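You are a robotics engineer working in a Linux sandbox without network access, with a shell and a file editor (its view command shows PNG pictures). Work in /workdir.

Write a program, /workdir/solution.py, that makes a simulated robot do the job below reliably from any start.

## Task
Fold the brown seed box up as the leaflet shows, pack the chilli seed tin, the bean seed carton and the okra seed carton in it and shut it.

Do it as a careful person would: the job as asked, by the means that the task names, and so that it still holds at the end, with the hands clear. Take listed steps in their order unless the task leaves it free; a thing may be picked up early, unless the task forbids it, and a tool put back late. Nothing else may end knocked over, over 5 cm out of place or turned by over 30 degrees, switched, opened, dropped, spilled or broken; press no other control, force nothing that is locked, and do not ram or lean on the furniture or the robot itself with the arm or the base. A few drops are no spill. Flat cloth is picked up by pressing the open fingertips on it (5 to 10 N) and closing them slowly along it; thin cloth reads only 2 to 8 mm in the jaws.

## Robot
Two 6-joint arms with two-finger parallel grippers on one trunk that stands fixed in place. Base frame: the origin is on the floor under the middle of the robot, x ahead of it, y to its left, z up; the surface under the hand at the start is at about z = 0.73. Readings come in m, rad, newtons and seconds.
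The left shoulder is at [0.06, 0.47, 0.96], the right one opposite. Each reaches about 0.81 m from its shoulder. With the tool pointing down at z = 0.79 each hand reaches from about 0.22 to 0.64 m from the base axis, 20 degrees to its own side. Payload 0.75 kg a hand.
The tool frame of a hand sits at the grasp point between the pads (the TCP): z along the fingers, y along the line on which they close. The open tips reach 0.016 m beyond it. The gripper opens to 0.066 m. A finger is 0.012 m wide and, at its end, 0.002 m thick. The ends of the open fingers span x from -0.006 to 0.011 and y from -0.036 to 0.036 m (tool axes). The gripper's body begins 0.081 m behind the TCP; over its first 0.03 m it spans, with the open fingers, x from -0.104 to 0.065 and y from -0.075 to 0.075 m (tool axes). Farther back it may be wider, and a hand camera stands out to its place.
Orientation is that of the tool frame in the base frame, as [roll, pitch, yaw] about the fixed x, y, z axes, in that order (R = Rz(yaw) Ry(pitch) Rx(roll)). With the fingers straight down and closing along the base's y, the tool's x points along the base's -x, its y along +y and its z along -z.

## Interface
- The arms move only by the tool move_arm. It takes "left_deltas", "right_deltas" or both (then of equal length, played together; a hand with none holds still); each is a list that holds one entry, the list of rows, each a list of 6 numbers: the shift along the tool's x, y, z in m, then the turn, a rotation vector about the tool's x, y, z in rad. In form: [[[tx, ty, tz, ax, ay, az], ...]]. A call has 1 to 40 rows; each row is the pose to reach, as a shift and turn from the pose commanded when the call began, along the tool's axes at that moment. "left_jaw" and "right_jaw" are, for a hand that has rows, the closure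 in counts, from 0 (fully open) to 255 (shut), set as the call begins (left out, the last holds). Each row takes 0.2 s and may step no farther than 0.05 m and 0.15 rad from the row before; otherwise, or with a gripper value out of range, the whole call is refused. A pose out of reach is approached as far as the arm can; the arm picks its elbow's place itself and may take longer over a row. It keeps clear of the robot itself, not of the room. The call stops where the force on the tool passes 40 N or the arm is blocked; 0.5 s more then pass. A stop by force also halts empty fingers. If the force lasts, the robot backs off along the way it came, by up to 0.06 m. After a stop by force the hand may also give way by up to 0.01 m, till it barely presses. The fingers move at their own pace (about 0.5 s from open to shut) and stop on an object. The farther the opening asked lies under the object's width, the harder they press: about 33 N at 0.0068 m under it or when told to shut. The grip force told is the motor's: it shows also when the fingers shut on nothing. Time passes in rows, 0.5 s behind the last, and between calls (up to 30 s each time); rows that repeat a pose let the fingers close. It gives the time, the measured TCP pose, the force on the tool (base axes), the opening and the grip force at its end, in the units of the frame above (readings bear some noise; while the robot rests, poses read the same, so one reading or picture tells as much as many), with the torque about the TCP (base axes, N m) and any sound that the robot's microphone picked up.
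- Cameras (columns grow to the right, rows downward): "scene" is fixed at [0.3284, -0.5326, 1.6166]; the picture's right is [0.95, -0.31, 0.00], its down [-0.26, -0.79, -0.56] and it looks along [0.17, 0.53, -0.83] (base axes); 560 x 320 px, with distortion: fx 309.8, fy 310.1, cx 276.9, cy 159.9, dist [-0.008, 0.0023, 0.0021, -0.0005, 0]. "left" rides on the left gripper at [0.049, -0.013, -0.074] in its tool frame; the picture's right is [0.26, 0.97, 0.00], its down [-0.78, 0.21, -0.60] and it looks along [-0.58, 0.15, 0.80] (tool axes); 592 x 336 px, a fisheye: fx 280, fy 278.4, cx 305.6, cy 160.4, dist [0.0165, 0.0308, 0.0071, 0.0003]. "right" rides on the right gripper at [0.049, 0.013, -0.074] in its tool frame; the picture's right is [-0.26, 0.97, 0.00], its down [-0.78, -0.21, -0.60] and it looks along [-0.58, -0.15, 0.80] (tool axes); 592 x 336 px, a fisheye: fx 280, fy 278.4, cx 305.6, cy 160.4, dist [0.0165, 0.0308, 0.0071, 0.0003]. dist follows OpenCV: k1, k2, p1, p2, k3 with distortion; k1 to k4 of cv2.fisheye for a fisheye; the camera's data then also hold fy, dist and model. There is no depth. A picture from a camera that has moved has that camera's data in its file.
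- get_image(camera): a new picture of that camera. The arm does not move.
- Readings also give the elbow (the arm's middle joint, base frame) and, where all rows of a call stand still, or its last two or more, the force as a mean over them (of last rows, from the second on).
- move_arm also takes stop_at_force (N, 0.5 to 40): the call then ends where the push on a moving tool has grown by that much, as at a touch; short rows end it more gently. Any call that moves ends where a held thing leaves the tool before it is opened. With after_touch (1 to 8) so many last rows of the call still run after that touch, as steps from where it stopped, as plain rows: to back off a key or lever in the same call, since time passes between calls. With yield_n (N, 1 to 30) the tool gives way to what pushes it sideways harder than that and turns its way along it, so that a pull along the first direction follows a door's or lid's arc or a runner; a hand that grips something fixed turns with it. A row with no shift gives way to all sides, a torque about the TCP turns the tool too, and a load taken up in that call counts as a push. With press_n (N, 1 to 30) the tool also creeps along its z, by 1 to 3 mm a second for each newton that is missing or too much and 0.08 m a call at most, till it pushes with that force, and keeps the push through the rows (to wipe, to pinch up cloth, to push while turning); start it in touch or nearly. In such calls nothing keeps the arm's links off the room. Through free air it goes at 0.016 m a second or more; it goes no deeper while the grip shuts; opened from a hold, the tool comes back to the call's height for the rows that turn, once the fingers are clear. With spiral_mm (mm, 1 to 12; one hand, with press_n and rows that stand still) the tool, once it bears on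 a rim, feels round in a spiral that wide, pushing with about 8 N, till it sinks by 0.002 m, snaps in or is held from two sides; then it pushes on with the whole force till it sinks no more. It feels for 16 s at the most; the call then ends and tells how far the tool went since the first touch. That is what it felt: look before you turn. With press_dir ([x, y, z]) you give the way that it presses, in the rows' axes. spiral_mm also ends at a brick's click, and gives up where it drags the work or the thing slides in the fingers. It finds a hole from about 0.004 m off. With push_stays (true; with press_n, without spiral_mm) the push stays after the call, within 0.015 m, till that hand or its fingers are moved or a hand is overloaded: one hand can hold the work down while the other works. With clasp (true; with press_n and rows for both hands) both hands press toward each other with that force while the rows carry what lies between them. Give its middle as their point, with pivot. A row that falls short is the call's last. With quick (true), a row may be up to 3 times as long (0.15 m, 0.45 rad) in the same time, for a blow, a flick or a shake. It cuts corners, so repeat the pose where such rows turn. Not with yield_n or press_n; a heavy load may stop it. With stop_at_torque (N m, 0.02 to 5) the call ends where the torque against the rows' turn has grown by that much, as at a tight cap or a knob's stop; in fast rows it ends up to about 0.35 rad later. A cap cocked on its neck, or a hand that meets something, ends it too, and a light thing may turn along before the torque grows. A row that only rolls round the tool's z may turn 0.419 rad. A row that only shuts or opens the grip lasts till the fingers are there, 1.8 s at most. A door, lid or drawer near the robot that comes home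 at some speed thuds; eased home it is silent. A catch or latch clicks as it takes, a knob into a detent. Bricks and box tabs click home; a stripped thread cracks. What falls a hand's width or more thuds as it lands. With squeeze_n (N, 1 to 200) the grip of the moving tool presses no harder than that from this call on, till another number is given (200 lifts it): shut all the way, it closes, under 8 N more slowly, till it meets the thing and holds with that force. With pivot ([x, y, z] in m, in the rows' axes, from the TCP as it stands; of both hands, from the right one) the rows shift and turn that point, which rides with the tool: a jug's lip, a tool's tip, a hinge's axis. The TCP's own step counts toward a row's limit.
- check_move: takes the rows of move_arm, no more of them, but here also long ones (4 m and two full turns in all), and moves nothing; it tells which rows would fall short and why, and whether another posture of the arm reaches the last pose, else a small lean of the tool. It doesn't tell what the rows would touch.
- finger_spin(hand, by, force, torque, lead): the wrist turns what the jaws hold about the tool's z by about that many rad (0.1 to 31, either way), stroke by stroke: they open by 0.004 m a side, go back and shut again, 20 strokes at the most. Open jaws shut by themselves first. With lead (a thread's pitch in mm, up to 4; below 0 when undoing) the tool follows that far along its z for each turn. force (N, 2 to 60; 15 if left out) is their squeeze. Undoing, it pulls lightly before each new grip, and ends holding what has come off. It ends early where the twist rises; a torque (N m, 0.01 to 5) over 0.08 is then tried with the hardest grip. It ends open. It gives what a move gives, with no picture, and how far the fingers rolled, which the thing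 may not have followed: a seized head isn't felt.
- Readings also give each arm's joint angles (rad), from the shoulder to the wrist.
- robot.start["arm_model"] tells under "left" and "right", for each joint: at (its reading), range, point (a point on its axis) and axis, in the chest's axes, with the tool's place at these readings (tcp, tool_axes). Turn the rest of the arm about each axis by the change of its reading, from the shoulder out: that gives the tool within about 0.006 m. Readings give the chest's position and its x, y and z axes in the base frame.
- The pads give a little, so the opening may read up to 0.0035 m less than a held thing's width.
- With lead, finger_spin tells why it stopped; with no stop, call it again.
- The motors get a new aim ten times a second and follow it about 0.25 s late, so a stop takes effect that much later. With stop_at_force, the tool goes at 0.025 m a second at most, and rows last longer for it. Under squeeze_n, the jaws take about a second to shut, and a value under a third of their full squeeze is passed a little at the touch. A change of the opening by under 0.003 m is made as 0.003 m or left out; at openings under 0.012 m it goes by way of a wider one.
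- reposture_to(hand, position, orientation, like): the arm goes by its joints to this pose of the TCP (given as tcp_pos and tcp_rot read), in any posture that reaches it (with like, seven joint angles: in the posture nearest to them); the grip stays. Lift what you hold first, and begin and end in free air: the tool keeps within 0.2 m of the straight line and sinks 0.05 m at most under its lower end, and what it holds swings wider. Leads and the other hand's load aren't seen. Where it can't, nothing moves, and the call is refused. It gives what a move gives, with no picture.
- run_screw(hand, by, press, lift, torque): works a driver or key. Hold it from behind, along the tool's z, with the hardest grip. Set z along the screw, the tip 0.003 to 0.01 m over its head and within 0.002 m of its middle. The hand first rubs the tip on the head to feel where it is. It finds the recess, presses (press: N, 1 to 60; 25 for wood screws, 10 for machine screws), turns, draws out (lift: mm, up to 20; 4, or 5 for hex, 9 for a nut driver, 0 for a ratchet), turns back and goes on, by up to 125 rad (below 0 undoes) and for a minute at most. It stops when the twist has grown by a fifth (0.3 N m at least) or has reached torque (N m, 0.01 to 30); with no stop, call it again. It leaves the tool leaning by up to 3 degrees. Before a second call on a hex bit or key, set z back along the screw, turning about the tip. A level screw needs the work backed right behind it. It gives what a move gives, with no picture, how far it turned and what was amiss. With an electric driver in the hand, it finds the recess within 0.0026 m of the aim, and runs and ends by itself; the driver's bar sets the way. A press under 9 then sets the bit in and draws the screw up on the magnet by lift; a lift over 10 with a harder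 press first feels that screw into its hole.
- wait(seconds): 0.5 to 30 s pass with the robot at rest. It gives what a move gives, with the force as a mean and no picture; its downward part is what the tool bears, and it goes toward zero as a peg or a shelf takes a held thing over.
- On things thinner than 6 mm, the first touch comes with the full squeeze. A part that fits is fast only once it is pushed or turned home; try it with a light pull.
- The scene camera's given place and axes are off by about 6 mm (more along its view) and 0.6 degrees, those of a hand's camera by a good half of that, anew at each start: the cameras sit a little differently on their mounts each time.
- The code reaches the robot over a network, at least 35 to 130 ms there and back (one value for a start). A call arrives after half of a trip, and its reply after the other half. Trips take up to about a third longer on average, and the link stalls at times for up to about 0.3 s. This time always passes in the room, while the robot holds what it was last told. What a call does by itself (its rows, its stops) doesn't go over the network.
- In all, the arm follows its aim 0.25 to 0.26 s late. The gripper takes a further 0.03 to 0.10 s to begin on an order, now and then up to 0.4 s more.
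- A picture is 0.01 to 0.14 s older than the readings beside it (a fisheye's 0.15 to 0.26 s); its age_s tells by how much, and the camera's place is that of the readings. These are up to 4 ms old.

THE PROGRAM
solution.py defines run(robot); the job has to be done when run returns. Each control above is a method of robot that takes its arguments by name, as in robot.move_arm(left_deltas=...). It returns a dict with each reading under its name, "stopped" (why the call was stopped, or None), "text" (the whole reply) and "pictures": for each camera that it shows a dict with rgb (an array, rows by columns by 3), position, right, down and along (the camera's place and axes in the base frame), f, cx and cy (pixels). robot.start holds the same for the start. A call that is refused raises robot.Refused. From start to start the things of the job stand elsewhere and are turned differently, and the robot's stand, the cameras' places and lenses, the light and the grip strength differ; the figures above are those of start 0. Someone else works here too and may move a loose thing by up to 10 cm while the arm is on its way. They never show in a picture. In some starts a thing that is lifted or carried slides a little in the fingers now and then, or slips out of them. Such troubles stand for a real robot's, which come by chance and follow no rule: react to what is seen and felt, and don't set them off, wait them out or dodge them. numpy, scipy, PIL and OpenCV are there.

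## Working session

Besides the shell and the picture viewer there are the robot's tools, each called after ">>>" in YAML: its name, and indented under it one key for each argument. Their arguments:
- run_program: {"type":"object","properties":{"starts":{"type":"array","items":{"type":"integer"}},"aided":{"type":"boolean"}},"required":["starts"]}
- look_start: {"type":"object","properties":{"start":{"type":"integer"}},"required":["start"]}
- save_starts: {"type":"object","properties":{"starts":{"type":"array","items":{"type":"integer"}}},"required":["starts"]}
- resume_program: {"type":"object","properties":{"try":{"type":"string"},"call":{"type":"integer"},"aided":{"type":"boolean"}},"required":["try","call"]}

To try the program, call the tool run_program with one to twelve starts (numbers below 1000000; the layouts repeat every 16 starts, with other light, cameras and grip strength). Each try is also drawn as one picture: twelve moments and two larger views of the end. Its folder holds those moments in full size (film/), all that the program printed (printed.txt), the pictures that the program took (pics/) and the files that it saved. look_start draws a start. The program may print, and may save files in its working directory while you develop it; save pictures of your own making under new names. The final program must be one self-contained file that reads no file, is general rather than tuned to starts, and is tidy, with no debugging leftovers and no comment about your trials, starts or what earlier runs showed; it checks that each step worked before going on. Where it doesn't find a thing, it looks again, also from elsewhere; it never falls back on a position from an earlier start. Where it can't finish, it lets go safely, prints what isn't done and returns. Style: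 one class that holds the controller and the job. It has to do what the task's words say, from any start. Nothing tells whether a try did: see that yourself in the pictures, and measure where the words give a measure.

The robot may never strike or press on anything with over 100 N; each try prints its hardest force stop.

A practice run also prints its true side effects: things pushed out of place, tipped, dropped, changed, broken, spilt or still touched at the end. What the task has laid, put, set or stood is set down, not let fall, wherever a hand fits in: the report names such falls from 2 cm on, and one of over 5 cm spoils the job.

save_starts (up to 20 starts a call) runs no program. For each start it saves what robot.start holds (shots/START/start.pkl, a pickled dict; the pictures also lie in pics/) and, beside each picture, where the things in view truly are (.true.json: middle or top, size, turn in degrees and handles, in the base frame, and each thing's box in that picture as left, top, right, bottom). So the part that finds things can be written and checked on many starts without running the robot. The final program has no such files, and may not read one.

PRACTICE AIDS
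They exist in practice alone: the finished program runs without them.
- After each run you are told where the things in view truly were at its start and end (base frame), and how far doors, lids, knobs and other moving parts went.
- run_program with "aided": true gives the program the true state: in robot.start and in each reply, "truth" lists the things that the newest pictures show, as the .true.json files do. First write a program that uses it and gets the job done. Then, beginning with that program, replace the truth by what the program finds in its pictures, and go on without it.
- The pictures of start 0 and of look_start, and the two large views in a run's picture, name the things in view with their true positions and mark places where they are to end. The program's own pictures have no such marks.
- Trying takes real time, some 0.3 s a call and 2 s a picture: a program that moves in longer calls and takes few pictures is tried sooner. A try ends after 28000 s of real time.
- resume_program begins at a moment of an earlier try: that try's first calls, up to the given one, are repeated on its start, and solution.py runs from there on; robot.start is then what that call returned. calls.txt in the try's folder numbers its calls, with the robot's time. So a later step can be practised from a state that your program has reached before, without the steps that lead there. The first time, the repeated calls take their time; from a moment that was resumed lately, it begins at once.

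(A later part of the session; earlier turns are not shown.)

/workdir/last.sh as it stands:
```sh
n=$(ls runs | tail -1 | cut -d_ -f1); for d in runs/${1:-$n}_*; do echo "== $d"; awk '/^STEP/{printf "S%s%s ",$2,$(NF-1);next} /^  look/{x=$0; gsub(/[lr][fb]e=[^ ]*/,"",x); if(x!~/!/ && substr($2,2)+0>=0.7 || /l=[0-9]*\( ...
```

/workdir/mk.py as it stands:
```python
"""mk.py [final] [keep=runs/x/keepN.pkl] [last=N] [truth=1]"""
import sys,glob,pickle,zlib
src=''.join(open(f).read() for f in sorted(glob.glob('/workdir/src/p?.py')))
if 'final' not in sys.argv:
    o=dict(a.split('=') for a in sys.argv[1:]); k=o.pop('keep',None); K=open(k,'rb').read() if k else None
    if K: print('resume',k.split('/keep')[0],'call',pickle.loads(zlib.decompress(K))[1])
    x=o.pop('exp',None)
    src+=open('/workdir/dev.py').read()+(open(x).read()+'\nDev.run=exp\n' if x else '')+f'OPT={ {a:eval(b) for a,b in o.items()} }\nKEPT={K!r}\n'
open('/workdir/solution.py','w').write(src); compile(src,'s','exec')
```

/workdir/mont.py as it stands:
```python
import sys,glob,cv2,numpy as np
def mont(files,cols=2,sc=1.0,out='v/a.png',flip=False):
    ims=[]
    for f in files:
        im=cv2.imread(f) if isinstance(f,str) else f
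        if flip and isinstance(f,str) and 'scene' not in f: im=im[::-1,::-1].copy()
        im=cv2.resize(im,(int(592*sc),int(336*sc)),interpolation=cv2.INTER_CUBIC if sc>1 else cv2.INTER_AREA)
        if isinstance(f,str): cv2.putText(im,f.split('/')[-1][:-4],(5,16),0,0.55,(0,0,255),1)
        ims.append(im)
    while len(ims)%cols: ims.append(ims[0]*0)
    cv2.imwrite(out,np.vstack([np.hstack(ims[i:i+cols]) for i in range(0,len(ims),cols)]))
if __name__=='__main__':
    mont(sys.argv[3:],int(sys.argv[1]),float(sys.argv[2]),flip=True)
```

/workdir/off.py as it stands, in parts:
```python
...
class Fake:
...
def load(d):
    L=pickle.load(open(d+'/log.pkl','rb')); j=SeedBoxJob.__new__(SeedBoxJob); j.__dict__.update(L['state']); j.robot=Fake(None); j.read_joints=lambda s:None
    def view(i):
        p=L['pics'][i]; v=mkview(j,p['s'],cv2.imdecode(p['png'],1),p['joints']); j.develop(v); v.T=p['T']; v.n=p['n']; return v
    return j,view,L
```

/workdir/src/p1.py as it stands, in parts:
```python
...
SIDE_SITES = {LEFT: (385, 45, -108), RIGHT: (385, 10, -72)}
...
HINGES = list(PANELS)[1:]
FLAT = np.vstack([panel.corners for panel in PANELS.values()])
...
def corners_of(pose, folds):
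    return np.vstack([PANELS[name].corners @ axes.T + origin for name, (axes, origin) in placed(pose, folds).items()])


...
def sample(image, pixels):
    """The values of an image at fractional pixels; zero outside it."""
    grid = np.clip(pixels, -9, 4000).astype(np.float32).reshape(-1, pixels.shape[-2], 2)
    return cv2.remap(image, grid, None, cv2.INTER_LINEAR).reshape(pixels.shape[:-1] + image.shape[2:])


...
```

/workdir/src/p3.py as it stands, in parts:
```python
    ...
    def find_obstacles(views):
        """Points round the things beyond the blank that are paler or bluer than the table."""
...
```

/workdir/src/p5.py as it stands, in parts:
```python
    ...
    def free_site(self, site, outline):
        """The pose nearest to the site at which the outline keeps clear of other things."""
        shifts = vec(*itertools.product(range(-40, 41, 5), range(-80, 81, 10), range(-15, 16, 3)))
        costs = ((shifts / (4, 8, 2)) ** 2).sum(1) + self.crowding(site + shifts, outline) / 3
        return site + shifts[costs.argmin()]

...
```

>>> run_program:
  starts: [333,334,335,336,341,343]

```text
start 333: the program ran to its end; ended at 1054 s after 421 calls; force stops 0; side effects: none; picture: runs/084_start333/film.png
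truly, at the start (base frame, m): brown seed box middle [0.378, 0.092, 0.731], turned 151.0 degrees; chilli seed tin middle [0.425, 0.348, 0.74], turned -83.0 degrees; brown seed box inside top [0.377, 0.091, 0.733], turned 151.0 degrees; bean seed carton middle [0.342, -0.252, 0.74], turned -95.0 degrees; okra seed carton middle [0.438, -0.245, 0.74], turned -99.0 degrees; brown seed box inner wall middle [0.45, 0.224, 0.731], turned to -0.0 degrees (shut 90.0, open 0.0); brown seed box wall top middle [0.437, 0.2, 0.731], turned to -0.0 degrees (shut 90.0, open 0.0); brown seed box front wall middle [0.424, 0.176, 0.731], turned to -0.0 degrees (shut 90.0, open 0.0); brown seed box right front ear middle [0.323, 0.233, 0.731], turned to -0.0 degrees (shut 90.0, open 0.0); brown seed box left lid wing middle [0.38, -0.124, 0.731], turned to 0.0 degrees (shut 90.0, open 0.0); brown seed box lid middle [0.289, -0.071, 0.731], turned to -0.0 degrees (shut 90.0, open 0.0); brown seed box left front ear middle [0.526, 0.123, 0.731], turned to -0.0 degrees (shut 90.0, open 0.0); brown seed box lid flap middle [0.248, -0.147, 0.731], turned to -0.0 degrees (shut 90.0, open 0.0); brown seed box right side middle [0.276, 0.148, 0.731], turned to 0.0 degrees (shut 90.0, open 0.0); brown seed box back wall middle [0.332, 0.008, 0.731], turned to -0.0 degrees (shut 90.0, open 0.0); brown seed box left back ear middle [0.434, -0.046, 0.731], turned to 0.0 degrees (shut 90.0, open 0.0)
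truly, at the end (base frame, m): brown seed box wall top middle [0.4, 0.142, 0.78], turned to 79.8 degrees (shut 90.0, open 0.0); brown seed box front wall middle [0.4, 0.145, 0.756], turned to 89.5 degrees (shut 90.0, open 0.0); brown seed box back wall middle [0.396, 0.001, 0.756], turned to 87.5 degrees (shut 90.0, open 0.0); brown seed box inner wall middle [0.4, 0.138, 0.757], turned to 99.2 degrees (shut 90.0, open 0.0); brown seed box lid flap middle [0.4, 0.133, 0.756], turned to 85.6 degrees (shut 90.0, open 0.0); brown seed box lid middle [0.398, 0.066, 0.778], turned to 94.2 degrees (shut 90.0, open 0.0); brown seed box left side middle [0.49, 0.07, 0.756], turned to 89.8 degrees (shut 90.0, open 0.0); brown seed box right side middle [0.306, 0.076, 0.756], turned to 89.6 degrees (shut 90.0, open 0.0)
truly, parts that move: brown seed box inner wall turns from 90 (shut) to 0 (open) degrees: -0 at the start, -0 to 110.4 on the way, 99.2 at the end; brown seed box wall top turns from 90 (shut) to 0 (open) degrees: -0 at the start, -0 to 96.3 on the way, 79.8 at the end; brown seed box front wall turns from 90 (shut) to 0 (open) degrees: -0 at the start, -0 to 90.3 on the way, 89.5 at the end; brown seed box right front ear turns from 90 (shut) to 0 (open) degrees: -0 at the start, -35.4 to 148.5 on the way, 89.6 at the end; brown seed box left lid wing turns from 90 (shut) to 0 (open) degrees: 0 at the start, 0 to 167.7 on the way, 96.2 at the end; brown seed box lid turns from 90 (shut) to 0 (open) degrees: -0 at the start, -0 to 94.2 on the way, 94.2 at the end; brown seed box left front ear turns from 90 (shut) to 0 (open) degrees: -0 at the start, -32.2 to 147.9 on the way, 89.6 at the end; brown seed box lid flap turns from 90 (shut) to 0 (open) degrees: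 -0 at the start, -0 to 111.6 on the way, 85.6 at the end
The box is folded, packed and shut.

start 334: the program ran to its end; ended at 990 s after 392 calls; force stops 0; side effects: none; picture: runs/084_start334/film.png
truly, at the start (base frame, m): brown seed box middle [0.358, -0.017, 0.731], turned -88.0 degrees; chilli seed tin middle [0.395, 0.308, 0.74], turned -80.0 degrees; brown seed box inside top [0.359, -0.017, 0.733], turned -88.0 degrees; bean seed carton middle [0.352, -0.334, 0.74], turned -68.0 degrees; okra seed carton middle [0.45, -0.311, 0.74], turned -93.0 degrees; brown seed box right side middle [0.361, -0.133, 0.731], turned to 0.0 degrees (shut 90.0, open 0.0); brown seed box right front ear middle [0.264, -0.135, 0.731], turned to -0.0 degrees (shut 90.0, open 0.0); brown seed box left side middle [0.354, 0.099, 0.731], turned to 0.0 degrees (shut 90.0, open 0.0); brown seed box right back ear middle [0.456, -0.13, 0.731], turned to 0.0 degrees (shut 90.0, open 0.0); brown seed box left front ear middle [0.257, 0.096, 0.731], turned to -0.0 degrees (shut 90.0, open 0.0); brown seed box left back ear middle [0.449, 0.101, 0.731], turned to 0.0 degrees (shut 90.0, open 0.0); brown seed box front wall middle [0.262, -0.02, 0.731], turned to -0.0 degrees (shut 90.0, open 0.0); brown seed box back wall middle [0.453, -0.014, 0.731], turned to -0.0 degrees (shut 90.0, open 0.0); brown seed box wall top middle [0.234, -0.021, 0.731], turned to -0.0 degrees (shut 90.0, open 0.0); brown seed box right lid wing middle [0.55, -0.117, 0.731], turned to 0.0 degrees (shut 90.0, open 0.0); brown seed box inner wall middle [0.208, -0.021, 0.731], turned to -0.0 degrees (shut 90.0, open 0.0)
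truly, at the end (base frame, m): brown seed box wall top middle [0.394, 0.145, 0.78], turned to 79.0 degrees (shut 90.0, open 0.0); brown seed box back wall middle [0.388, 0.004, 0.756], turned to 87.5 degrees (shut 90.0, open 0.0); brown seed box front wall middle [0.394, 0.148, 0.756], turned to 89.5 degrees (shut 90.0, open 0.0); brown seed box inner wall middle [0.394, 0.141, 0.757], turned to 100.0 degrees (shut 90.0, open 0.0); brown seed box lid flap middle [0.394, 0.136, 0.757], turned to 85.9 degrees (shut 90.0, open 0.0); brown seed box lid middle [0.391, 0.069, 0.778], turned to 93.8 degrees (shut 90.0, open 0.0); brown seed box left side middle [0.482, 0.072, 0.756], turned to 89.8 degrees (shut 90.0, open 0.0); brown seed box right side middle [0.299, 0.08, 0.756], turned to 89.4 degrees (shut 90.0, open 0.0)
truly, parts that move: brown seed box right side turns from 90 (shut) to 0 (open) degrees: 0 at the start, 0 to 148.9 on the way, 89.4 at the end; brown seed box right front ear turns from 90 (shut) to 0 (open) degrees: -0 at the start, -30.7 to 147.8 on the way, 89.6 at the end; brown seed box left side turns from 90 (shut) to 0 (open) degrees: 0 at the start, 0 to 149.5 on the way, 89.8 at the end; brown seed box right back ear turns from 90 (shut) to 0 (open) degrees: 0 at the start, -31.3 to 146.6 on the way, 89.4 at the end; brown seed box left front ear turns from 90 (shut) to 0 (open) degrees: -0 at the start, -33.4 to 148.3 on the way, 89.6 at the end; brown seed box left back ear turns from 90 (shut) to 0 (open) degrees: 0 at the start, -33.9 to 147.3 on the way, 89.4 at the end; brown seed box front wall turns from 90 (shut) to 0 (open) degrees: -0 at the start, -0 to 90.1 on the way, 89.5 at the end; brown seed box back wall turns from 90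 (shut) to 0 (open) degrees: -0 at the start, -2.6 to 90.5 on the way, 87.5 at the end
The box is folded, packed and shut.

start 335: the program ran to its end; ended at 1018 s after 402 calls; force stops 0; side effects: none; picture: runs/084_start335/film.png
truly, at the start (base frame, m): brown seed box middle [0.367, 0.106, 0.731], turned -169.0 degrees; chilli seed tin middle [0.388, 0.343, 0.74], turned -67.0 degrees; brown seed box inside top [0.367, 0.104, 0.733], turned -169.0 degrees; bean seed carton middle [0.343, -0.266, 0.74], turned -81.0 degrees; okra seed carton middle [0.435, -0.269, 0.74], turned -96.0 degrees; brown seed box right lid wing middle [0.301, -0.1, 0.731], turned to 0.0 degrees (shut 90.0, open 0.0); brown seed box lid flap middle [0.42, -0.161, 0.731], turned to -0.0 degrees (shut 90.0, open 0.0); brown seed box lid middle [0.403, -0.077, 0.731], turned to -0.0 degrees (shut 90.0, open 0.0); brown seed box left front ear middle [0.461, 0.224, 0.731], turned to -0.0 degrees (shut 90.0, open 0.0); brown seed box wall top middle [0.343, 0.227, 0.731], turned to -0.0 degrees (shut 90.0, open 0.0); brown seed box inner wall middle [0.338, 0.253, 0.731], turned to 0.0 degrees (shut 90.0, open 0.0); brown seed box front wall middle [0.348, 0.2, 0.731], turned to -0.0 degrees (shut 90.0, open 0.0); brown seed box right back ear middle [0.272, -0.01, 0.731], turned to 0.0 degrees (shut 90.0, open 0.0); brown seed box left side middle [0.481, 0.129, 0.731], turned to 0.0 degrees (shut 90.0, open 0.0); brown seed box back wall middle [0.386, 0.012, 0.731], turned to -0.0 degrees (shut 90.0, open 0.0); brown seed box left lid wing middle [0.507, -0.059, 0.731], turned to 0.0 degrees (shut 90.0, open 0.0)
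truly, at the end (base frame, m): brown seed box wall top middle [0.393, 0.154, 0.78], turned to 81.1 degrees (shut 90.0, open 0.0); brown seed box back wall middle [0.39, 0.012, 0.756], turned to 87.5 degrees (shut 90.0, open 0.0); brown seed box front wall middle [0.393, 0.157, 0.756], turned to 89.5 degrees (shut 90.0, open 0.0); brown seed box inner wall middle [0.393, 0.15, 0.757], turned to 97.9 degrees (shut 90.0, open 0.0); brown seed box lid flap middle [0.393, 0.145, 0.755], turned to 85.2 degrees (shut 90.0, open 0.0); brown seed box lid middle [0.392, 0.078, 0.777], turned to 94.5 degrees (shut 90.0, open 0.0); brown seed box left side middle [0.483, 0.083, 0.756], turned to 89.9 degrees (shut 90.0, open 0.0); brown seed box right side middle [0.3, 0.087, 0.756], turned to 89.7 degrees (shut 90.0, open 0.0); box leaflet middle [0.819, 0.091, 0.867], turned -80.0 degrees
truly, parts that move: brown seed box right lid wing turns from 90 (shut) to 0 (open) degrees: 0 at the start, 0 to 166.7 on the way, 92.8 at the end; brown seed box lid flap turns from 90 (shut) to 0 (open) degrees: -0 at the start, -0 to 108.4 on the way, 85.2 at the end; brown seed box lid turns from 90 (shut) to 0 (open) degrees: -0 at the start, -0 to 94.5 on the way, 94.5 at the end; brown seed box left front ear turns from 90 (shut) to 0 (open) degrees: -0 at the start, -33.8 to 147.9 on the way, 89.6 at the end; brown seed box wall top turns from 90 (shut) to 0 (open) degrees: -0 at the start, -0.6 to 98 on the way, 81.1 at the end; brown seed box inner wall turns from 90 (shut) to 0 (open) degrees: 0 at the start, 0 to 110.2 on the way, 97.9 at the end; brown seed box front wall turns from 90 (shut) to 0 (open) degrees: -0 at the start, -0 to 90.3 on the way, 89.5 at the end; brown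 seed box right back ear turns from 90 (shut) to 0 (open) degrees: 0 at the start, -32.6 to 146.9 on the way, 89.4 at the end
The box is folded, packed and shut.

start 336: the program ran to its end; ended at 1004 s after 402 calls; force stops 0; side effects: none; picture: runs/084_start336/film.png
truly, at the start (base frame, m): brown seed box middle [0.479, 0.034, 0.731], turned 168.0 degrees; chilli seed tin middle [0.459, 0.316, 0.74], turned -100.0 degrees; brown seed box inside top [0.479, 0.033, 0.733], turned 168.0 degrees; bean seed carton middle [0.403, -0.334, 0.74], turned -70.0 degrees; okra seed carton middle [0.498, -0.309, 0.74], turned -76.0 degrees; brown seed box right front ear middle [0.387, 0.154, 0.731], turned to -0.0 degrees (shut 90.0, open 0.0); brown seed box right side middle [0.366, 0.059, 0.731], turned to 0.0 degrees (shut 90.0, open 0.0); brown seed box right back ear middle [0.346, -0.034, 0.731], turned to 0.0 degrees (shut 90.0, open 0.0); brown seed box front wall middle [0.499, 0.128, 0.731], turned to -0.0 degrees (shut 90.0, open 0.0); brown seed box right lid wing middle [0.337, -0.128, 0.731], turned to 0.0 degrees (shut 90.0, open 0.0); brown seed box wall top middle [0.505, 0.155, 0.731], turned to -0.0 degrees (shut 90.0, open 0.0); brown seed box inner wall middle [0.511, 0.181, 0.731], turned to 0.0 degrees (shut 90.0, open 0.0); brown seed box lid middle [0.44, -0.148, 0.731], turned to -0.0 degrees (shut 90.0, open 0.0); brown seed box lid flap middle [0.422, -0.232, 0.731], turned to -0.0 degrees (shut 90.0, open 0.0); brown seed box back wall middle [0.459, -0.059, 0.731], turned to -0.0 degrees (shut 90.0, open 0.0); brown seed box left lid wing middle [0.542, -0.173, 0.731], turned to 0.0 degrees (shut 90.0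, open 0.0)
truly, at the end (base frame, m): brown seed box middle [0.393, 0.082, 0.731], turned 179.0 degrees; brown seed box wall top middle [0.395, 0.15, 0.78], turned to 79.4 degrees (shut 90.0, open 0.0); brown seed box back wall middle [0.391, 0.009, 0.756], turned to 87.5 degrees (shut 90.0, open 0.0); brown seed box front wall middle [0.395, 0.154, 0.756], turned to 89.5 degrees (shut 90.0, open 0.0); brown seed box inner wall middle [0.395, 0.147, 0.757], turned to 99.6 degrees (shut 90.0, open 0.0); brown seed box lid flap middle [0.394, 0.142, 0.757], turned to 85.8 degrees (shut 90.0, open 0.0); brown seed box lid middle [0.393, 0.075, 0.778], turned to 93.9 degrees (shut 90.0, open 0.0); brown seed box left side middle [0.484, 0.08, 0.756], turned to 90.0 degrees (shut 90.0, open 0.0); brown seed box right side middle [0.301, 0.084, 0.756], turned to 89.7 degrees (shut 90.0, open 0.0)
truly, parts that move: brown seed box right front ear turns from 90 (shut) to 0 (open) degrees: -0 at the start, -29.9 to 148.3 on the way, 89.6 at the end; brown seed box right side turns from 90 (shut) to 0 (open) degrees: 0 at the start, 0 to 148.7 on the way, 89.7 at the end; brown seed box right back ear turns from 90 (shut) to 0 (open) degrees: 0 at the start, -30.4 to 147.1 on the way, 89.4 at the end; brown seed box front wall turns from 90 (shut) to 0 (open) degrees: -0 at the start, -0 to 90.3 on the way, 89.5 at the end; brown seed box right lid wing turns from 90 (shut) to 0 (open) degrees: 0 at the start, 0 to 166.6 on the way, 95.9 at the end; brown seed box wall top turns from 90 (shut) to 0 (open) degrees: -0 at the start, -0 to 97.7 on the way, 79.4 at the end; brown seed box inner wall turns from 90 (shut) to 0 (open) degrees: 0 at the start, 0 to 110.3 on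 the way, 99.6 at the end; brown seed box lid turns from 90 (shut) to 0 (open) degrees: -0 at the start, -0 to 93.9 on the way, 93.9 at the end
The box is folded, packed and shut.

start 341: the program ran to its end; ended at 1026 s after 416 calls; force stops 0; side effects: none; picture: runs/084_start341/film.png
truly, at the start (base frame, m): brown seed box middle [0.354, 0.048, 0.731], turned 151.0 degrees; chilli seed tin middle [0.388, 0.344, 0.74], turned -98.0 degrees; brown seed box inside top [0.354, 0.047, 0.733], turned 151.0 degrees; bean seed carton middle [0.339, -0.321, 0.74], turned -114.0 degrees; okra seed carton middle [0.423, -0.289, 0.74], turned -116.0 degrees; brown seed box left lid wing middle [0.356, -0.168, 0.731], turned to 0.0 degrees (shut 90.0, open 0.0); brown seed box left back ear middle [0.41, -0.09, 0.731], turned to 0.0 degrees (shut 90.0, open 0.0); brown seed box lid middle [0.265, -0.115, 0.731], turned to -0.0 degrees (shut 90.0, open 0.0); brown seed box lid flap middle [0.224, -0.191, 0.731], turned to -0.0 degrees (shut 90.0, open 0.0); brown seed box back wall middle [0.309, -0.036, 0.731], turned to -0.0 degrees (shut 90.0, open 0.0); brown seed box front wall middle [0.4, 0.133, 0.731], turned to -0.0 degrees (shut 90.0, open 0.0); brown seed box right front ear middle [0.299, 0.189, 0.731], turned to -0.0 degrees (shut 90.0, open 0.0); brown seed box wall top middle [0.413, 0.157, 0.731], turned to -0.0 degrees (shut 90.0, open 0.0); brown seed box right side middle [0.253, 0.104, 0.731], turned to 0.0 degrees (shut 90.0, open 0.0); brown seed box inner wall middle [0.426, 0.18, 0.731], turned to 0.0 degrees (shut 90.0, open 0.0); brown seed box left side middle [0.456, -0.007, 0.731], turned to 0.0 degrees (shut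 90.0, open 0.0)
truly, at the end (base frame, m): brown seed box wall top middle [0.397, 0.149, 0.78], turned to 82.1 degrees (shut 90.0, open 0.0); brown seed box back wall middle [0.393, 0.008, 0.756], turned to 87.5 degrees (shut 90.0, open 0.0); brown seed box front wall middle [0.397, 0.152, 0.756], turned to 89.4 degrees (shut 90.0, open 0.0); brown seed box inner wall middle [0.397, 0.145, 0.757], turned to 96.9 degrees (shut 90.0, open 0.0); brown seed box lid flap middle [0.397, 0.141, 0.756], turned to 85.5 degrees (shut 90.0, open 0.0); brown seed box lid middle [0.395, 0.074, 0.778], turned to 94.2 degrees (shut 90.0, open 0.0); brown seed box left side middle [0.487, 0.078, 0.756], turned to 90.0 degrees (shut 90.0, open 0.0); brown seed box right side middle [0.303, 0.083, 0.756], turned to 89.7 degrees (shut 90.0, open 0.0)
truly, parts that move: brown seed box left lid wing turns from 90 (shut) to 0 (open) degrees: 0 at the start, 0 to 167.5 on the way, 96.3 at the end; brown seed box left back ear turns from 90 (shut) to 0 (open) degrees: 0 at the start, -31.9 to 148 on the way, 89.4 at the end; brown seed box lid turns from 90 (shut) to 0 (open) degrees: -0 at the start, -0 to 94.2 on the way, 94.2 at the end; brown seed box lid flap turns from 90 (shut) to 0 (open) degrees: -0 at the start, -0 to 117.5 on the way, 85.5 at the end; brown seed box back wall turns from 90 (shut) to 0 (open) degrees: -0 at the start, -2.7 to 90.5 on the way, 87.5 at the end; brown seed box front wall turns from 90 (shut) to 0 (open) degrees: -0 at the start, -0 to 90 on the way, 89.4 at the end; brown seed box right front ear turns from 90 (shut) to 0 (open) degrees: -0 at the start, -30.9 to 148 on the way, 89.6 at the end; brown seed box wall top turns from 90 (shut)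 to 0 (open) degrees: -0 at the start, -0 to 97.7 on the way, 82.1 at the end
The box is folded, packed and shut.

start 343: the program ran to its end; ended at 60 s after 38 calls; force stops 0; side effects: none; picture: runs/084_start343/film.png
truly, at the start (base frame, m): brown seed box middle [0.357, 0.065, 0.731], turned -161.0 degrees; chilli seed tin middle [0.34, 0.349, 0.74], turned -95.0 degrees; brown seed box inside top [0.357, 0.064, 0.733], turned -161.0 degrees; bean seed carton middle [0.326, -0.299, 0.74], turned -108.0 degrees; okra seed carton middle [0.411, -0.292, 0.74], turned -90.0 degrees; brown seed box lid flap middle [0.446, -0.192, 0.731], turned to -0.0 degrees (shut 90.0, open 0.0); brown seed box lid middle [0.417, -0.111, 0.731], turned to -0.0 degrees (shut 90.0, open 0.0); brown seed box right lid wing middle [0.319, -0.148, 0.731], turned to 0.0 degrees (shut 90.0, open 0.0); brown seed box front wall middle [0.325, 0.156, 0.731], turned to -0.0 degrees (shut 90.0, open 0.0); brown seed box left lid wing middle [0.518, -0.079, 0.731], turned to 0.0 degrees (shut 90.0, open 0.0); brown seed box wall top middle [0.316, 0.182, 0.731], turned to -0.0 degrees (shut 90.0, open 0.0); brown seed box inner wall middle [0.308, 0.207, 0.731], turned to 0.0 degrees (shut 90.0, open 0.0); brown seed box right front ear middle [0.216, 0.12, 0.731], turned to -0.0 degrees (shut 90.0, open 0.0); brown seed box right side middle [0.247, 0.027, 0.731], turned to 0.0 degrees (shut 90.0, open 0.0); brown seed box back wall middle [0.388, -0.025, 0.731], turned to -0.0 degrees (shut 90.0, open 0.0); brown seed box left front ear middle [0.434, 0.195, 0.731], turned to -0.0 degrees (shut 90.0, open 0.0)
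truly, at the end (base frame, m): brown seed box middle [0.365, 0.016, 0.732], turned -123.0 degrees; chilli seed tin middle [0.34, 0.349, 0.74], turned -95.0 degrees; brown seed box inside top [0.366, 0.016, 0.733], turned -123.0 degrees; bean seed carton middle [0.326, -0.299, 0.74], turned -108.0 degrees; okra seed carton middle [0.411, -0.292, 0.74], turned -90.0 degrees; brown seed box left side middle [0.427, 0.114, 0.732], turned to 0.0 degrees (shut 90.0, open 0.0); brown seed box right side middle [0.302, -0.081, 0.732], turned to 0.0 degrees (shut 90.0, open 0.0); brown seed box left back ear middle [0.507, 0.062, 0.732], turned to 0.0 degrees (shut 90.0, open 0.0); brown seed box right back ear middle [0.383, -0.132, 0.732], turned to 0.0 degrees (shut 90.0, open 0.0); brown seed box left front ear middle [0.345, 0.166, 0.732], turned to 0.0 degrees (shut 90.0, open 0.0); brown seed box right front ear middle [0.22, -0.028, 0.732], turned to 0.1 degrees (shut 90.0, open 0.0); brown seed box back wall middle [0.445, -0.035, 0.732], turned to -0.0 degrees (shut 90.0, open 0.0); brown seed box left lid wing middle [0.581, 0.003, 0.732], turned to 0.1 degrees (shut 90.0, open 0.0); brown seed box right lid wing middle [0.468, -0.174, 0.732], turned to 0.1 degrees (shut 90.0, open 0.0); brown seed box front wall middle [0.284, 0.068, 0.732], turned to 0.0 degrees (shut 90.0, open 0.0); brown seed box wall top middle [0.261, 0.083, 0.732], turned to -0.0 degrees (shut 90.0, open 0.0)
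truly, parts that move: brown seed box lid flap turns from 90 (shut) to 0 (open) degrees: -0 at the start, -0 to 0.1 on the way, 0.1 at the end; brown seed box lid turns from 90 (shut) to 0 (open) degrees: -0 at the start, -0 to -0 on the way, 0 at the end; brown seed box right lid wing turns from 90 (shut) to 0 (open) degrees: 0 at the start, 0 to 0.1 on the way, 0.1 at the end; brown seed box front wall turns from 90 (shut) to 0 (open) degrees: -0 at the start, -0 to -0 on the way, 0 at the end; brown seed box left lid wing turns from 90 (shut) to 0 (open) degrees: 0 at the start, 0 to 0.1 on the way, 0.1 at the end; brown seed box wall top turns from 90 (shut) to 0 (open) degrees: -0 at the start, -0 to -0 on the way, -0 at the end; brown seed box inner wall turns from 90 (shut) to 0 (open) degrees: 0 at the start, 0 to 0 on the way, -0 at the end; brown seed box right front ear turns from 90 (shut) to 0 (open) degrees: -0 at the start, -0 to 0.1 on the way, 0.1 at the end
Gave up, as the left hand cannot reach [538.  34.  70.]. Not done: laying the blank out, folding the sides, folding the ears, folding the front wall, locking the inner wall, folding the flap and the wings, folding the back wall, packing the okra seed carton, packing the bean seed carton, packing the chilli seed tin, shutting the box.
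```

View /workdir/runs/084_start343/film.png

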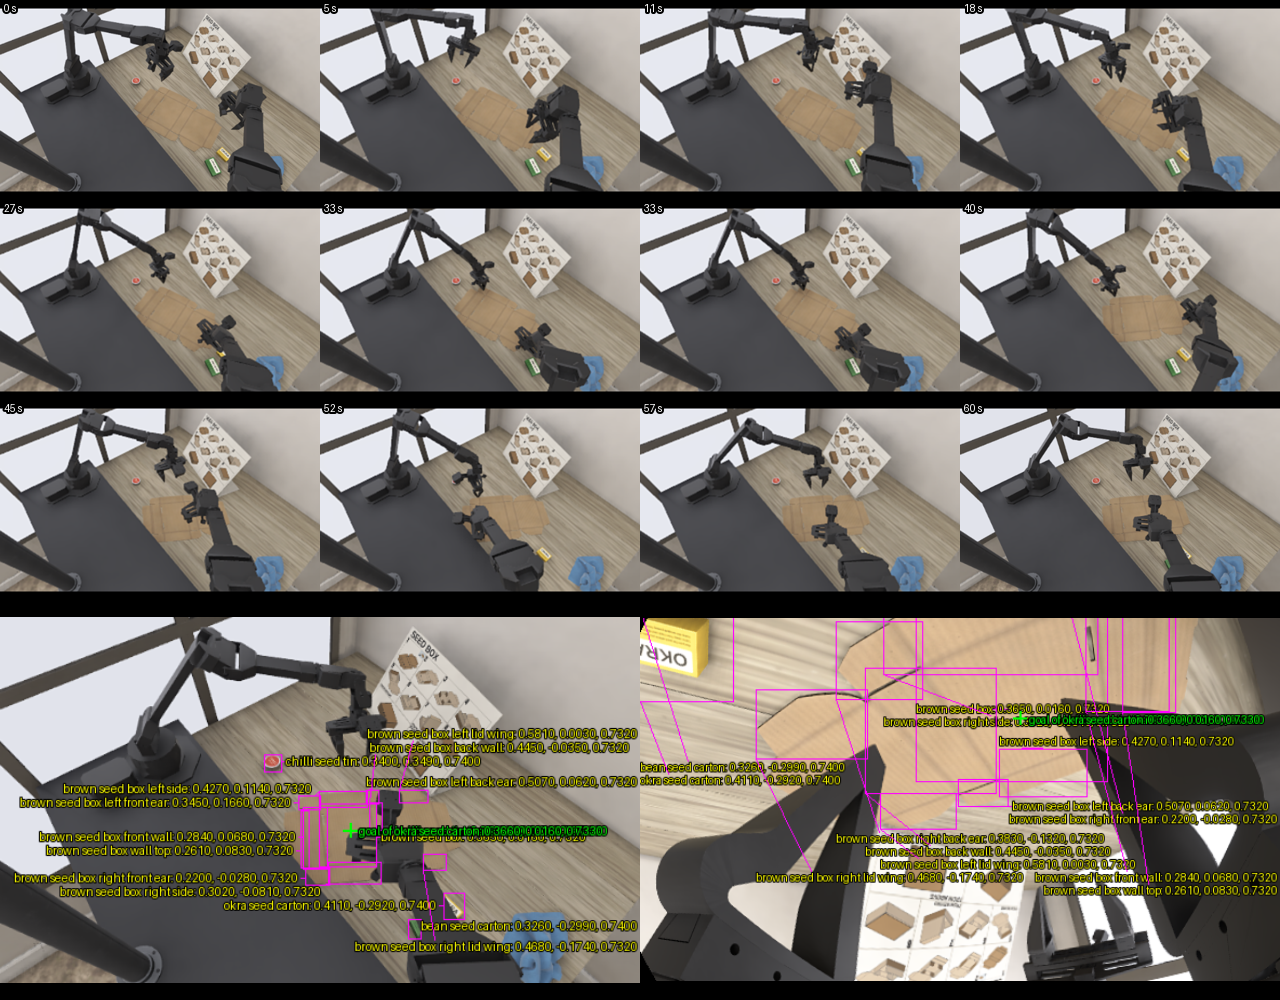

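```bash
cd /workdir && cat > t7.py <<'E'
from off import *
import glob
for d in sorted(glob.glob('runs/0[67]*_start3*')):
    try: j,view,L=load(d)
    except Exception as e: continue
    o=j.obstacles
    if 'STEP 0' in open(d+'/out.txt').read(): 
        k=o[:,0].argmin() if len(o) else None
        j.items={}
        print(d,len(o),o[k] if len(o) else None, 'edge',round(j.table_edge), [ (j.free_site(S,np.vstack([FLAT,(-175,0,0)]))-S).tolist() for S in SIDE_SITES.values()])
E
python3 t7.py; sed -n 30,70p dry.py; python3 -c "
import pickle;L=pickle.load(open('layouts.pkl','rb'));print(type(L));print(L if len(str(L))<2500 else str(L)[:600])"
```

```text
runs/072_start320 41 [ 532. -432.    0.] edge 305 [[0.0, 0.0, 0.0], [0.0, 0.0, 0.0]]
runs/072_start323 208 [ 436. -452.    0.] edge 157 [[0.0, 0.0, 0.0], [0.0, 0.0, 0.0]]
runs/072_start327 169 [ 472. -456.    0.] edge 189 [[0.0, 0.0, 0.0], [0.0, 0.0, 0.0]]
runs/072_start329 126 [ 536. -476.    0.] edge 255 [[0.0, 0.0, 0.0], [0.0, 0.0, 0.0]]
runs/075_start321 119 [ 496. -440.    0.] edge 263 [[0.0, 0.0, 0.0], [0.0, 0.0, 0.0]]
runs/075_start322 235 [ 408. -308.    0.] edge 117 [[-5.0, 0.0, -3.0], [-10.0, 0.0, 3.0]]
runs/075_start324 153 [ 484. -424.    0.] edge 119 [[0.0, 0.0, 0.0], [0.0, 0.0, 0.0]]
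runs/075_start325 101 [ 500. -460.    0.] edge 130 [[0.0, 0.0, 0.0], [0.0, 0.0, 0.0]]
runs/076_start323 207 [ 432. -444.    0.] edge 158 [[0.0, 0.0, 0.0], [0.0, 0.0, 0.0]]
runs/076_start326 96 [ 588. -436.    0.] edge 287 [[0.0, 0.0, 0.0], [0.0, 0.0, 0.0]]
runs/076_start328 126 [ 492. -460.    0.] edge 212 [[0.0, 0.0, 0.0], [0.0, 0.0, 0.0]]
runs/076_start330 182 [ 472. -412.    0.] edge 279 [[0.0, 0.0, 0.0], [0.0, 0.0, 0.0]]
runs/076_start331 128 [ 456. -428.    0.] edge 205 [[0.0, 0.0, 0.0], [0.0, 0.0, 0.0]]
runs/076_start332 136 [ 508. -444.    0.] edge 261 [[0.0, 0.0, 0.0], [0.0, 0.0, 0.0]]
                for g,W in G.items():
                    if g=='f' and 'fingers' not in sys.argv: continue
                    if g!='f' and W[:,2].min()<24: hit.add(f'{h}:{g}:z')
                    for n,(Q,t) in T.items():
                        L=(W-t)@Q; L=L[np.abs(L[:,2]-1.5)<3]; P=PANELS[n]
                        if len(L) and (L@P.outward.T<(P.corners*P.outward).sum(1)+1).all(1).any(): hit.add(f'{h}:{g}:{short(n)}')
            gap=min(gap,cKDTree(C[1]).query(C[-1],distance_upper_bound=25)[0].min())
        hit|={f'{h}:far{d:.0f}' for h,d in far.items()}
        if gap<25: hit.add(f'GAP{gap:.0f}')
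        if hit: print('   ',key,' '.join(sorted(hit)))
        self.sync()
    def sync(self):
        self.reply=dict(self.reply)
        for s,a in self.arms.items():
            p,R=self.forward(s,a.joints)[:2]; h=HANDS[s]; a.command=(p,R)
            self.reply.update({h+'_tcp_pos':(p+TABLE)/1e3,h+'_tcp_rot':Rotation.from_matrix(R).as_euler('xyz'),h+'_joint angles':np.insert(a.joints,2,0),h+'_gripper_width':max(a.jaws,getattr(self,'thick',8))/1e3})
    def send(self,commands,jaws,options):
        self.t+=.2*len(next(iter(commands.values())))+.6; self.n+=1
        for s in commands:
            if jaws.get(s) is not None: self.arms[s].jaws=jaws[s]
        if any(f.name=='seat_tabs' for f in traceback.extract_stack()): self.clicks=2; self.folds.update(zip(FRONT,(90,82,98)))
    def wait(self,t): self.t+=t
    def snap(self,s): self.np+=1; return SimpleNamespace(s=s)
    def interpret(self,v,d): self.thick=8; self.folds['lid']+=14*(self.folds['lid']==78); return 1
    def fit(self,*a,**k): return 1
    def sight(self,views,name): return self.items.get(name,1) if self.folds['lid']<80 else None
    def transfer(self,s,name): self.thick=ITEMS[name].size[1]; SeedBoxJob.transfer(self,s,name); self.items[name]=SimpleNamespace(place=self.at(1,(*ITEMS[name].place,0),np.eye(3))[0],yaw=self.pose[2]+ITEMS[name].turn,misfit=1)
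    def overfold_sides(self,*a): SeedBoxJob.overfold_sides(self,*a); self.folds.update({'left side':89,'right side':89})
    def slide(self,g):
        p=self.plan_slide(g); SeedBoxJob.slide(self,g); print('   slid',self.pose,'goal',g,'clear',25-np.sqrt(self.crowding(p,FLAT)).round()[[0,-1]],25-np.sqrt(self.crowding(p,FLAT)).max().round())
    def survey(self):
        import json
        T={t['name']:t for f in glob.glob(f'shots/{self.k}/pics/*.true.json') for t in (lambda x:x if isinstance(x,list) else x['things'])(json.load(open(f)))}
        self.pose=flatpose(list(T.values())); self.items={n:SimpleNamespace(place=vec(*T[n]['centre'][:2],0)*1e3,yaw=T[n].get('yaw',0),misfit=1) if n in T else None for n in ITEMS}
        self.obstacles=np.zeros((0,3)); self.table_edge=corners_of(self.pose,self.folds)[:,0].min()
        if os.path.exists('obst.pkl'):
            o=pickle.load(open('obst.pkl','rb')).get(self.k)
            if o: self.obstacles,self.items=o
        print('   ',self.pose,len(self.obstacles))
if __name__=='__main__':
    o=dict(a.split('=') for a in sys.argv[1:] if '=' in a)
<class 'dict'>
{0: {'brown seed box': {'name': 'brown seed box', 'centre': [0.479, 0.034, 0.731], 'size': [0.183, 0.143, 0.003], 'yaw': 168.0, 'tilt': 0, 'foot_top_z': [0.73, 0.733], 'box': [162, 35, 273, 176]}, 'chilli seed tin': {'name': 'chilli seed tin', 'centre': [0.459, 0.316, 0.74], 'size': [0.051, 0.051, 0.02], 'yaw': -100.0, 'tilt': 0, 'foot_top_z': [0.73, 0.75], 'box': [367, 131, 384, 165]}, 'brown seed box inside': {'name': 'brown seed box inside', 'top': [0.479, 0.033, 0.733], 'size': [0.156, 0.106], 'yaw': 168.0}, 'bean seed carton': {'name': 'bean seed carton', 'centre': [0.403, -0.334, 0.74], 
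```

```bash
cd /workdir && cp solution.py old/final_084.py && python3 mk.py last=0
```

```text
(no output)
```

>>> run_program:
  starts: [343]
  aided: true

```text
start 343: the program ran to its end; ended at 19 s after 18 calls; force stops 0; side effects: none; picture: runs/085_start343/film.png
truly, at the start (base frame, m): brown seed box middle [0.357, 0.065, 0.731], turned -161.0 degrees; chilli seed tin middle [0.34, 0.349, 0.74], turned -95.0 degrees; brown seed box inside top [0.357, 0.064, 0.733], turned -161.0 degrees; bean seed carton middle [0.326, -0.299, 0.74], turned -108.0 degrees; okra seed carton middle [0.411, -0.292, 0.74], turned -90.0 degrees; brown seed box lid flap middle [0.446, -0.192, 0.731], turned to -0.0 degrees (shut 90.0, open 0.0); brown seed box lid middle [0.417, -0.111, 0.731], turned to -0.0 degrees (shut 90.0, open 0.0); brown seed box right lid wing middle [0.319, -0.148, 0.731], turned to 0.0 degrees (shut 90.0, open 0.0); brown seed box front wall middle [0.325, 0.156, 0.731], turned to -0.0 degrees (shut 90.0, open 0.0); brown seed box left lid wing middle [0.518, -0.079, 0.731], turned to 0.0 degrees (shut 90.0, open 0.0); brown seed box wall top middle [0.316, 0.182, 0.731], turned to -0.0 degrees (shut 90.0, open 0.0); brown seed box inner wall middle [0.308, 0.207, 0.731], turned to 0.0 degrees (shut 90.0, open 0.0); brown seed box right front ear middle [0.216, 0.12, 0.731], turned to -0.0 degrees (shut 90.0, open 0.0); brown seed box right side middle [0.247, 0.027, 0.731], turned to 0.0 degrees (shut 90.0, open 0.0); brown seed box back wall middle [0.388, -0.025, 0.731], turned to -0.0 degrees (shut 90.0, open 0.0); brown seed box left front ear middle [0.434, 0.195, 0.731], turned to -0.0 degrees (shut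 90.0, open 0.0)
truly, at the end (base frame, m): brown seed box middle [0.357, 0.065, 0.731], turned -161.0 degrees; chilli seed tin middle [0.34, 0.349, 0.74], turned -95.0 degrees; brown seed box inside top [0.357, 0.064, 0.733], turned -161.0 degrees; bean seed carton middle [0.326, -0.299, 0.74], turned -108.0 degrees; okra seed carton middle [0.411, -0.292, 0.74], turned -90.0 degrees; brown seed box front wall middle [0.325, 0.156, 0.731], turned to -0.0 degrees (shut 90.0, open 0.0); brown seed box wall top middle [0.316, 0.182, 0.731], turned to -0.0 degrees (shut 90.0, open 0.0); brown seed box right lid wing middle [0.319, -0.148, 0.731], turned to 0.0 degrees (shut 90.0, open 0.0); brown seed box inner wall middle [0.308, 0.207, 0.731], turned to 0.0 degrees (shut 90.0, open 0.0); brown seed box lid middle [0.417, -0.111, 0.731], turned to -0.0 degrees (shut 90.0, open 0.0); brown seed box right back ear middle [0.279, -0.062, 0.731], turned to 0.0 degrees (shut 90.0, open 0.0); brown seed box left front ear middle [0.434, 0.195, 0.731], turned to -0.0 degrees (shut 90.0, open 0.0); brown seed box right front ear middle [0.216, 0.12, 0.731], turned to -0.0 degrees (shut 90.0, open 0.0); brown seed box left side middle [0.466, 0.103, 0.731], turned to 0.0 degrees (shut 90.0, open 0.0); brown seed box right side middle [0.247, 0.027, 0.731], turned to 0.0 degrees (shut 90.0, open 0.0); brown seed box back wall middle [0.388, -0.025, 0.731], turned to -0.0 degrees (shut 90.0, open 0.0)
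truly, parts that move: brown seed box lid flap turns from 90 (shut) to 0 (open) degrees: -0 at the start, -0 to -0 on the way, -0 at the end; brown seed box lid turns from 90 (shut) to 0 (open) degrees: -0 at the start, -0 to -0 on the way, -0 at the end; brown seed box right lid wing turns from 90 (shut) to 0 (open) degrees: 0 at the start, 0 to 0 on the way, 0 at the end; brown seed box front wall turns from 90 (shut) to 0 (open) degrees: -0 at the start, -0 to -0 on the way, -0 at the end; brown seed box left lid wing turns from 90 (shut) to 0 (open) degrees: 0 at the start, 0 to 0 on the way, 0 at the end; brown seed box wall top turns from 90 (shut) to 0 (open) degrees: -0 at the start, -0 to -0 on the way, -0 at the end; brown seed box inner wall turns from 90 (shut) to 0 (open) degrees: 0 at the start, 0 to 0 on the way, 0 at the end; brown seed box right front ear turns from 90 (shut) to 0 (open) degrees: -0 at the start, -0 to -0 on the way, -0 at the end
```

```bash
cd /workdir && cat > t7.py <<'E'
from off import *
ims=[]
for d in sys.argv[1:]:
    d=glob.glob('runs/'+d)[0]; j,view,L=load(d)
    V=[view(i) for i in range(12)]
    seen=sum(v.seen.astype(int) for v in V); rgb=sum(sample(v.rgb,v.cells)*v.seen[...,None].astype(float) for v in V)/np.maximum(seen,1)[...,None]
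    im=cv2.resize(rgb[...,::-1].astype(np.uint8),None,fx=2,fy=2)
    px=lambda p:(int((p[1]+600)/2),int(p[0]/2))
    for p in j.find_obstacles(V): cv2.circle(im,px(p),1,(255,0,0),-1)
    for p in j.obstacles: cv2.circle(im,px(p),1,(0,0,255),-1)
    for S in SIDE_SITES.values():
        for p in corners_of(S,dict.fromkeys(HINGES,0)): cv2.circle(im,px(p),1,(0,255,0),-1)
        print(d,j.free_site(S,np.vstack([FLAT,(-175,0,0)]))-S)
    ims.append(im[::-1,::-1].copy())
mont(ims)
E
python3 t7.py '085*' 072_start327 075_start322 076_start323; cat runs/085*/out.txt runs/085*/trace.txt | cut -c1-150 | grep -v photog
```

```text
runs/085_start343 [0. 0. 0.]
runs/085_start343 [0. 0. 0.]
runs/072_start327 [ 40.  80. -15.]
runs/072_start327 [ 40. -80.  15.]
runs/075_start322 [-5.  0. -3.]
runs/075_start322 [-10.   0.   3.]
runs/076_start323 [0. 0. 0.]
runs/076_start323 [0. 0. 0.]
STEP 0 finding the things #0 t=0
  cal q0.98 #18 [354.2  69.1 199.2] err [-2.8  4.1  0.2]
The box is folded, packed and shut.
END 18 18.2 
#18 sight okra pic0 [ 410. -289.] 90 q0.75 err [-1.  3.] 0
#18 sight bean pic0 [ 325. -296.] 72 q0.88 err [-1.  3.] 0
#18 sight chil pic0 [337. 351.] 0 q0.96 err [-3.  2.] 0
```

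View /workdir/v/a.png

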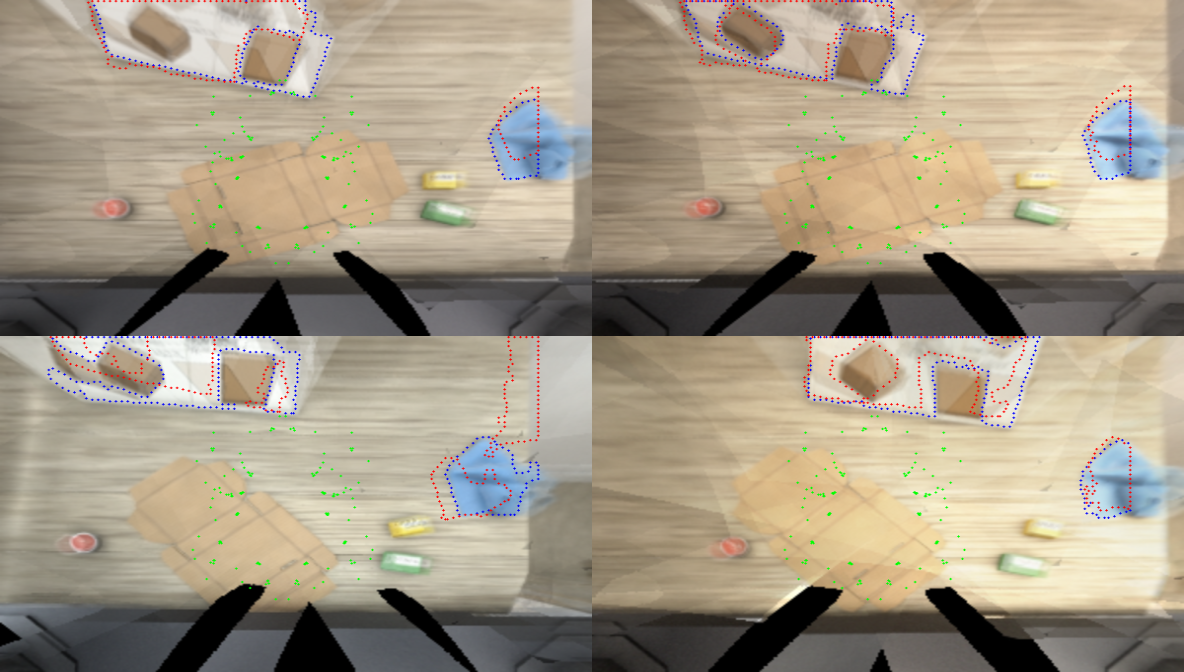

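```bash
cd /workdir && cat > t8.py <<'E'
from off import *
O={}
for d in sorted(glob.glob('runs/07[256]_*'))+['runs/085_start343']:
    j,view,L=load(d)
    ts=[p['T']['box leaflet'] for p in L['pics'] if 'box leaflet' in p['T']]
    V=[view(i) for i in range(12)]; o=j.find_obstacles(V); m=o[np.abs(o[:,1])<280]; k=m[:,0].argmin()
    print(d[5:],int(d.split('start')[1])%16,m[k,:2],*( (ts[0]['centre'],ts[0]['yaw'],'->',ts[-1]['centre'],ts[-1]['yaw']) if ts else ()))
    O[int(d.split('start')[1])%16]=o
print(ts[0] if ts else '')
pickle.dump(O,open('obs2.pkl','wb'))
L=pickle.load(open('layouts.pkl','rb'))
for k in L: t=L[k].get('box leaflet'); print(k,t and (t['centre'],t['yaw'],t['size'],t['tilt']))
E
python3 t8.py; sh last.sh 072 | grep -A12 327 | head -20; grep "look[0-9] " runs/072_start327/out.txt | cut -c1-100
```

```text
072_start320 0 [832. 256.]
072_start323 3 [ 656. -248.] [0.774, -0.065, 0.867] -101.0 -> [0.774, -0.065, 0.867] -101.0
072_start327 7 [648. -32.]
072_start329 9 [840.  16.]
075_start321 1 [ 764. -240.]
075_start322 2 [692.   4.] [0.781, 0.211, 0.867] -94.0 -> [0.781, 0.211, 0.867] -94.0
075_start324 4 [696.  40.]
075_start325 5 [800. 160.]
076_start323 3 [ 656. -248.] [0.774, -0.065, 0.867] -101.0 -> [0.774, -0.065, 0.867] -101.0
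076_start326 6 [824. 140.]
076_start328 8 [720. 248.]
076_start330 10 [704. 268.]
076_start331 11 [740. 136.]
076_start332 12 [812. 232.]
085_start343 7 [640. -28.]

0 None
1 None
2 None
3 None
4 None
5 None
6 None
7 None
8 None
9 None
10 None
11 None
12 None
13 None
14 None
15 None
== runs/072_start327
S0#0 
  cal q0.92 #18 [354.4  70.7 199.1] err [-2.6  5.7  0.1]
  -> 0.9211428571428572 #18 [354.4  70.7 199.1] err [-2.6  5.7  0.1]
S1#18 
  cal q0.93 #56 [387.5  40.7 251.4] err [-0.5  1.7  0.4]
S2#56 S3#129 S4#185 S5#203 S6#240 S7#307 S8#330 S9#345 
Letting go, as the bean seed carton is not in the fingers.
S10#381 S11#396 
Letting go, as stopped in row 14 (right hand):  40 N
Letting go, as stopped in row 22 (right hand):  40 N
  look31 q0.85 #439 [ 422.2  166.9 -189.4] err [-0.8 -0.1 -0.4] l=45(44) f=58(66)!
Letting go, as stopped in row 25 (right hand):  40 N
  look0 q0.92 #28 [376.3  51.1 247.6] err [-3.7  5.1 -0.4]
  look1 q0.99 #38 [385.8  44.9 251. ] err [-2.2  5.9  0. ]
  look2 q0.98 #69 [388.1  39.6 251. ] err [0.1 1.6 0. ] ls=11(13)
  look3 q0.97 #79 [388.5  40.2 250.9] err [-0.5  2.2 -0.1] ls=53(54)
  look4 q0.94 #88 [379.8   7.4 -74.7] err [0.8 1.4 0.3]
  look5 q0.96 #101 [379.5   8.5 -74. ] err [-0.5  1.5  0. ] rs=10(12)
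  look6 q0.92 #111 [380.1   8.1 -74. ] err [0.1 1.1 0. ] rs=52(53)
  look7 q0.96 #120 [ 377.1   29.3 -104.7] err [-0.9  2.3  0.3]
  look8 q0.85 #129 [ 377.3   27.8 -104.8] err [-0.7  1.8  0.2] ls=88(89) lfe=-16(-15) lbe=-14(-15) r
  look9 q0.90 #143 [ 375.5   25.9 -105.1] err [-0.5  1.9 -0.1] ls=86(86) rfe=89(86)
```

```bash
cd /workdir && cat > t9.py <<'E'
from off import *
j,view,L=load('runs/072_start327')
print([(i,p['n']) for i,p in enumerate(L['pics'])][:32])
fs=sorted(glob.glob('runs/072_start327/film/*.png')); print(fs)
ims=[cv2.resize(cv2.imread(f),(592,336)) for f in (fs[0],fs[1])]+[view(i).rgb[::-1,::-1,::-1].copy() for i in (0,23)]
mont(ims)
E
python3 t9.py
```

```text
[(0, 2), (1, 3), (2, 5), (3, 6), (4, 8), (5, 9), (6, 11), (7, 12), (8, 14), (9, 15), (10, 17), (11, 18), (12, 27), (13, 28), (14, 37), (15, 38), (16, 40), (17, 41), (18, 43), (19, 44), (20, 46), (21, 47), (22, 49), (23, 50), (24, 52), (25, 53), (26, 55), (27, 56), (28, 68), (29, 69), (30, 78), (31, 79)]
['runs/072_start327/film/00_0s.png', 'runs/072_start327/film/01_42s.png', 'runs/072_start327/film/02_82s.png', 'runs/072_start327/film/03_132s.png', 'runs/072_start327/film/04_187s.png', 'runs/072_start327/film/05_277s.png', 'runs/072_start327/film/06_351s.png', 'runs/072_start327/film/07_491s.png', 'runs/072_start327/film/08_677s.png', 'runs/072_start327/film/09_846s.png', 'runs/072_start327/film/10_992s.png', 'runs/072_start327/film/11_1132s.png']
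```

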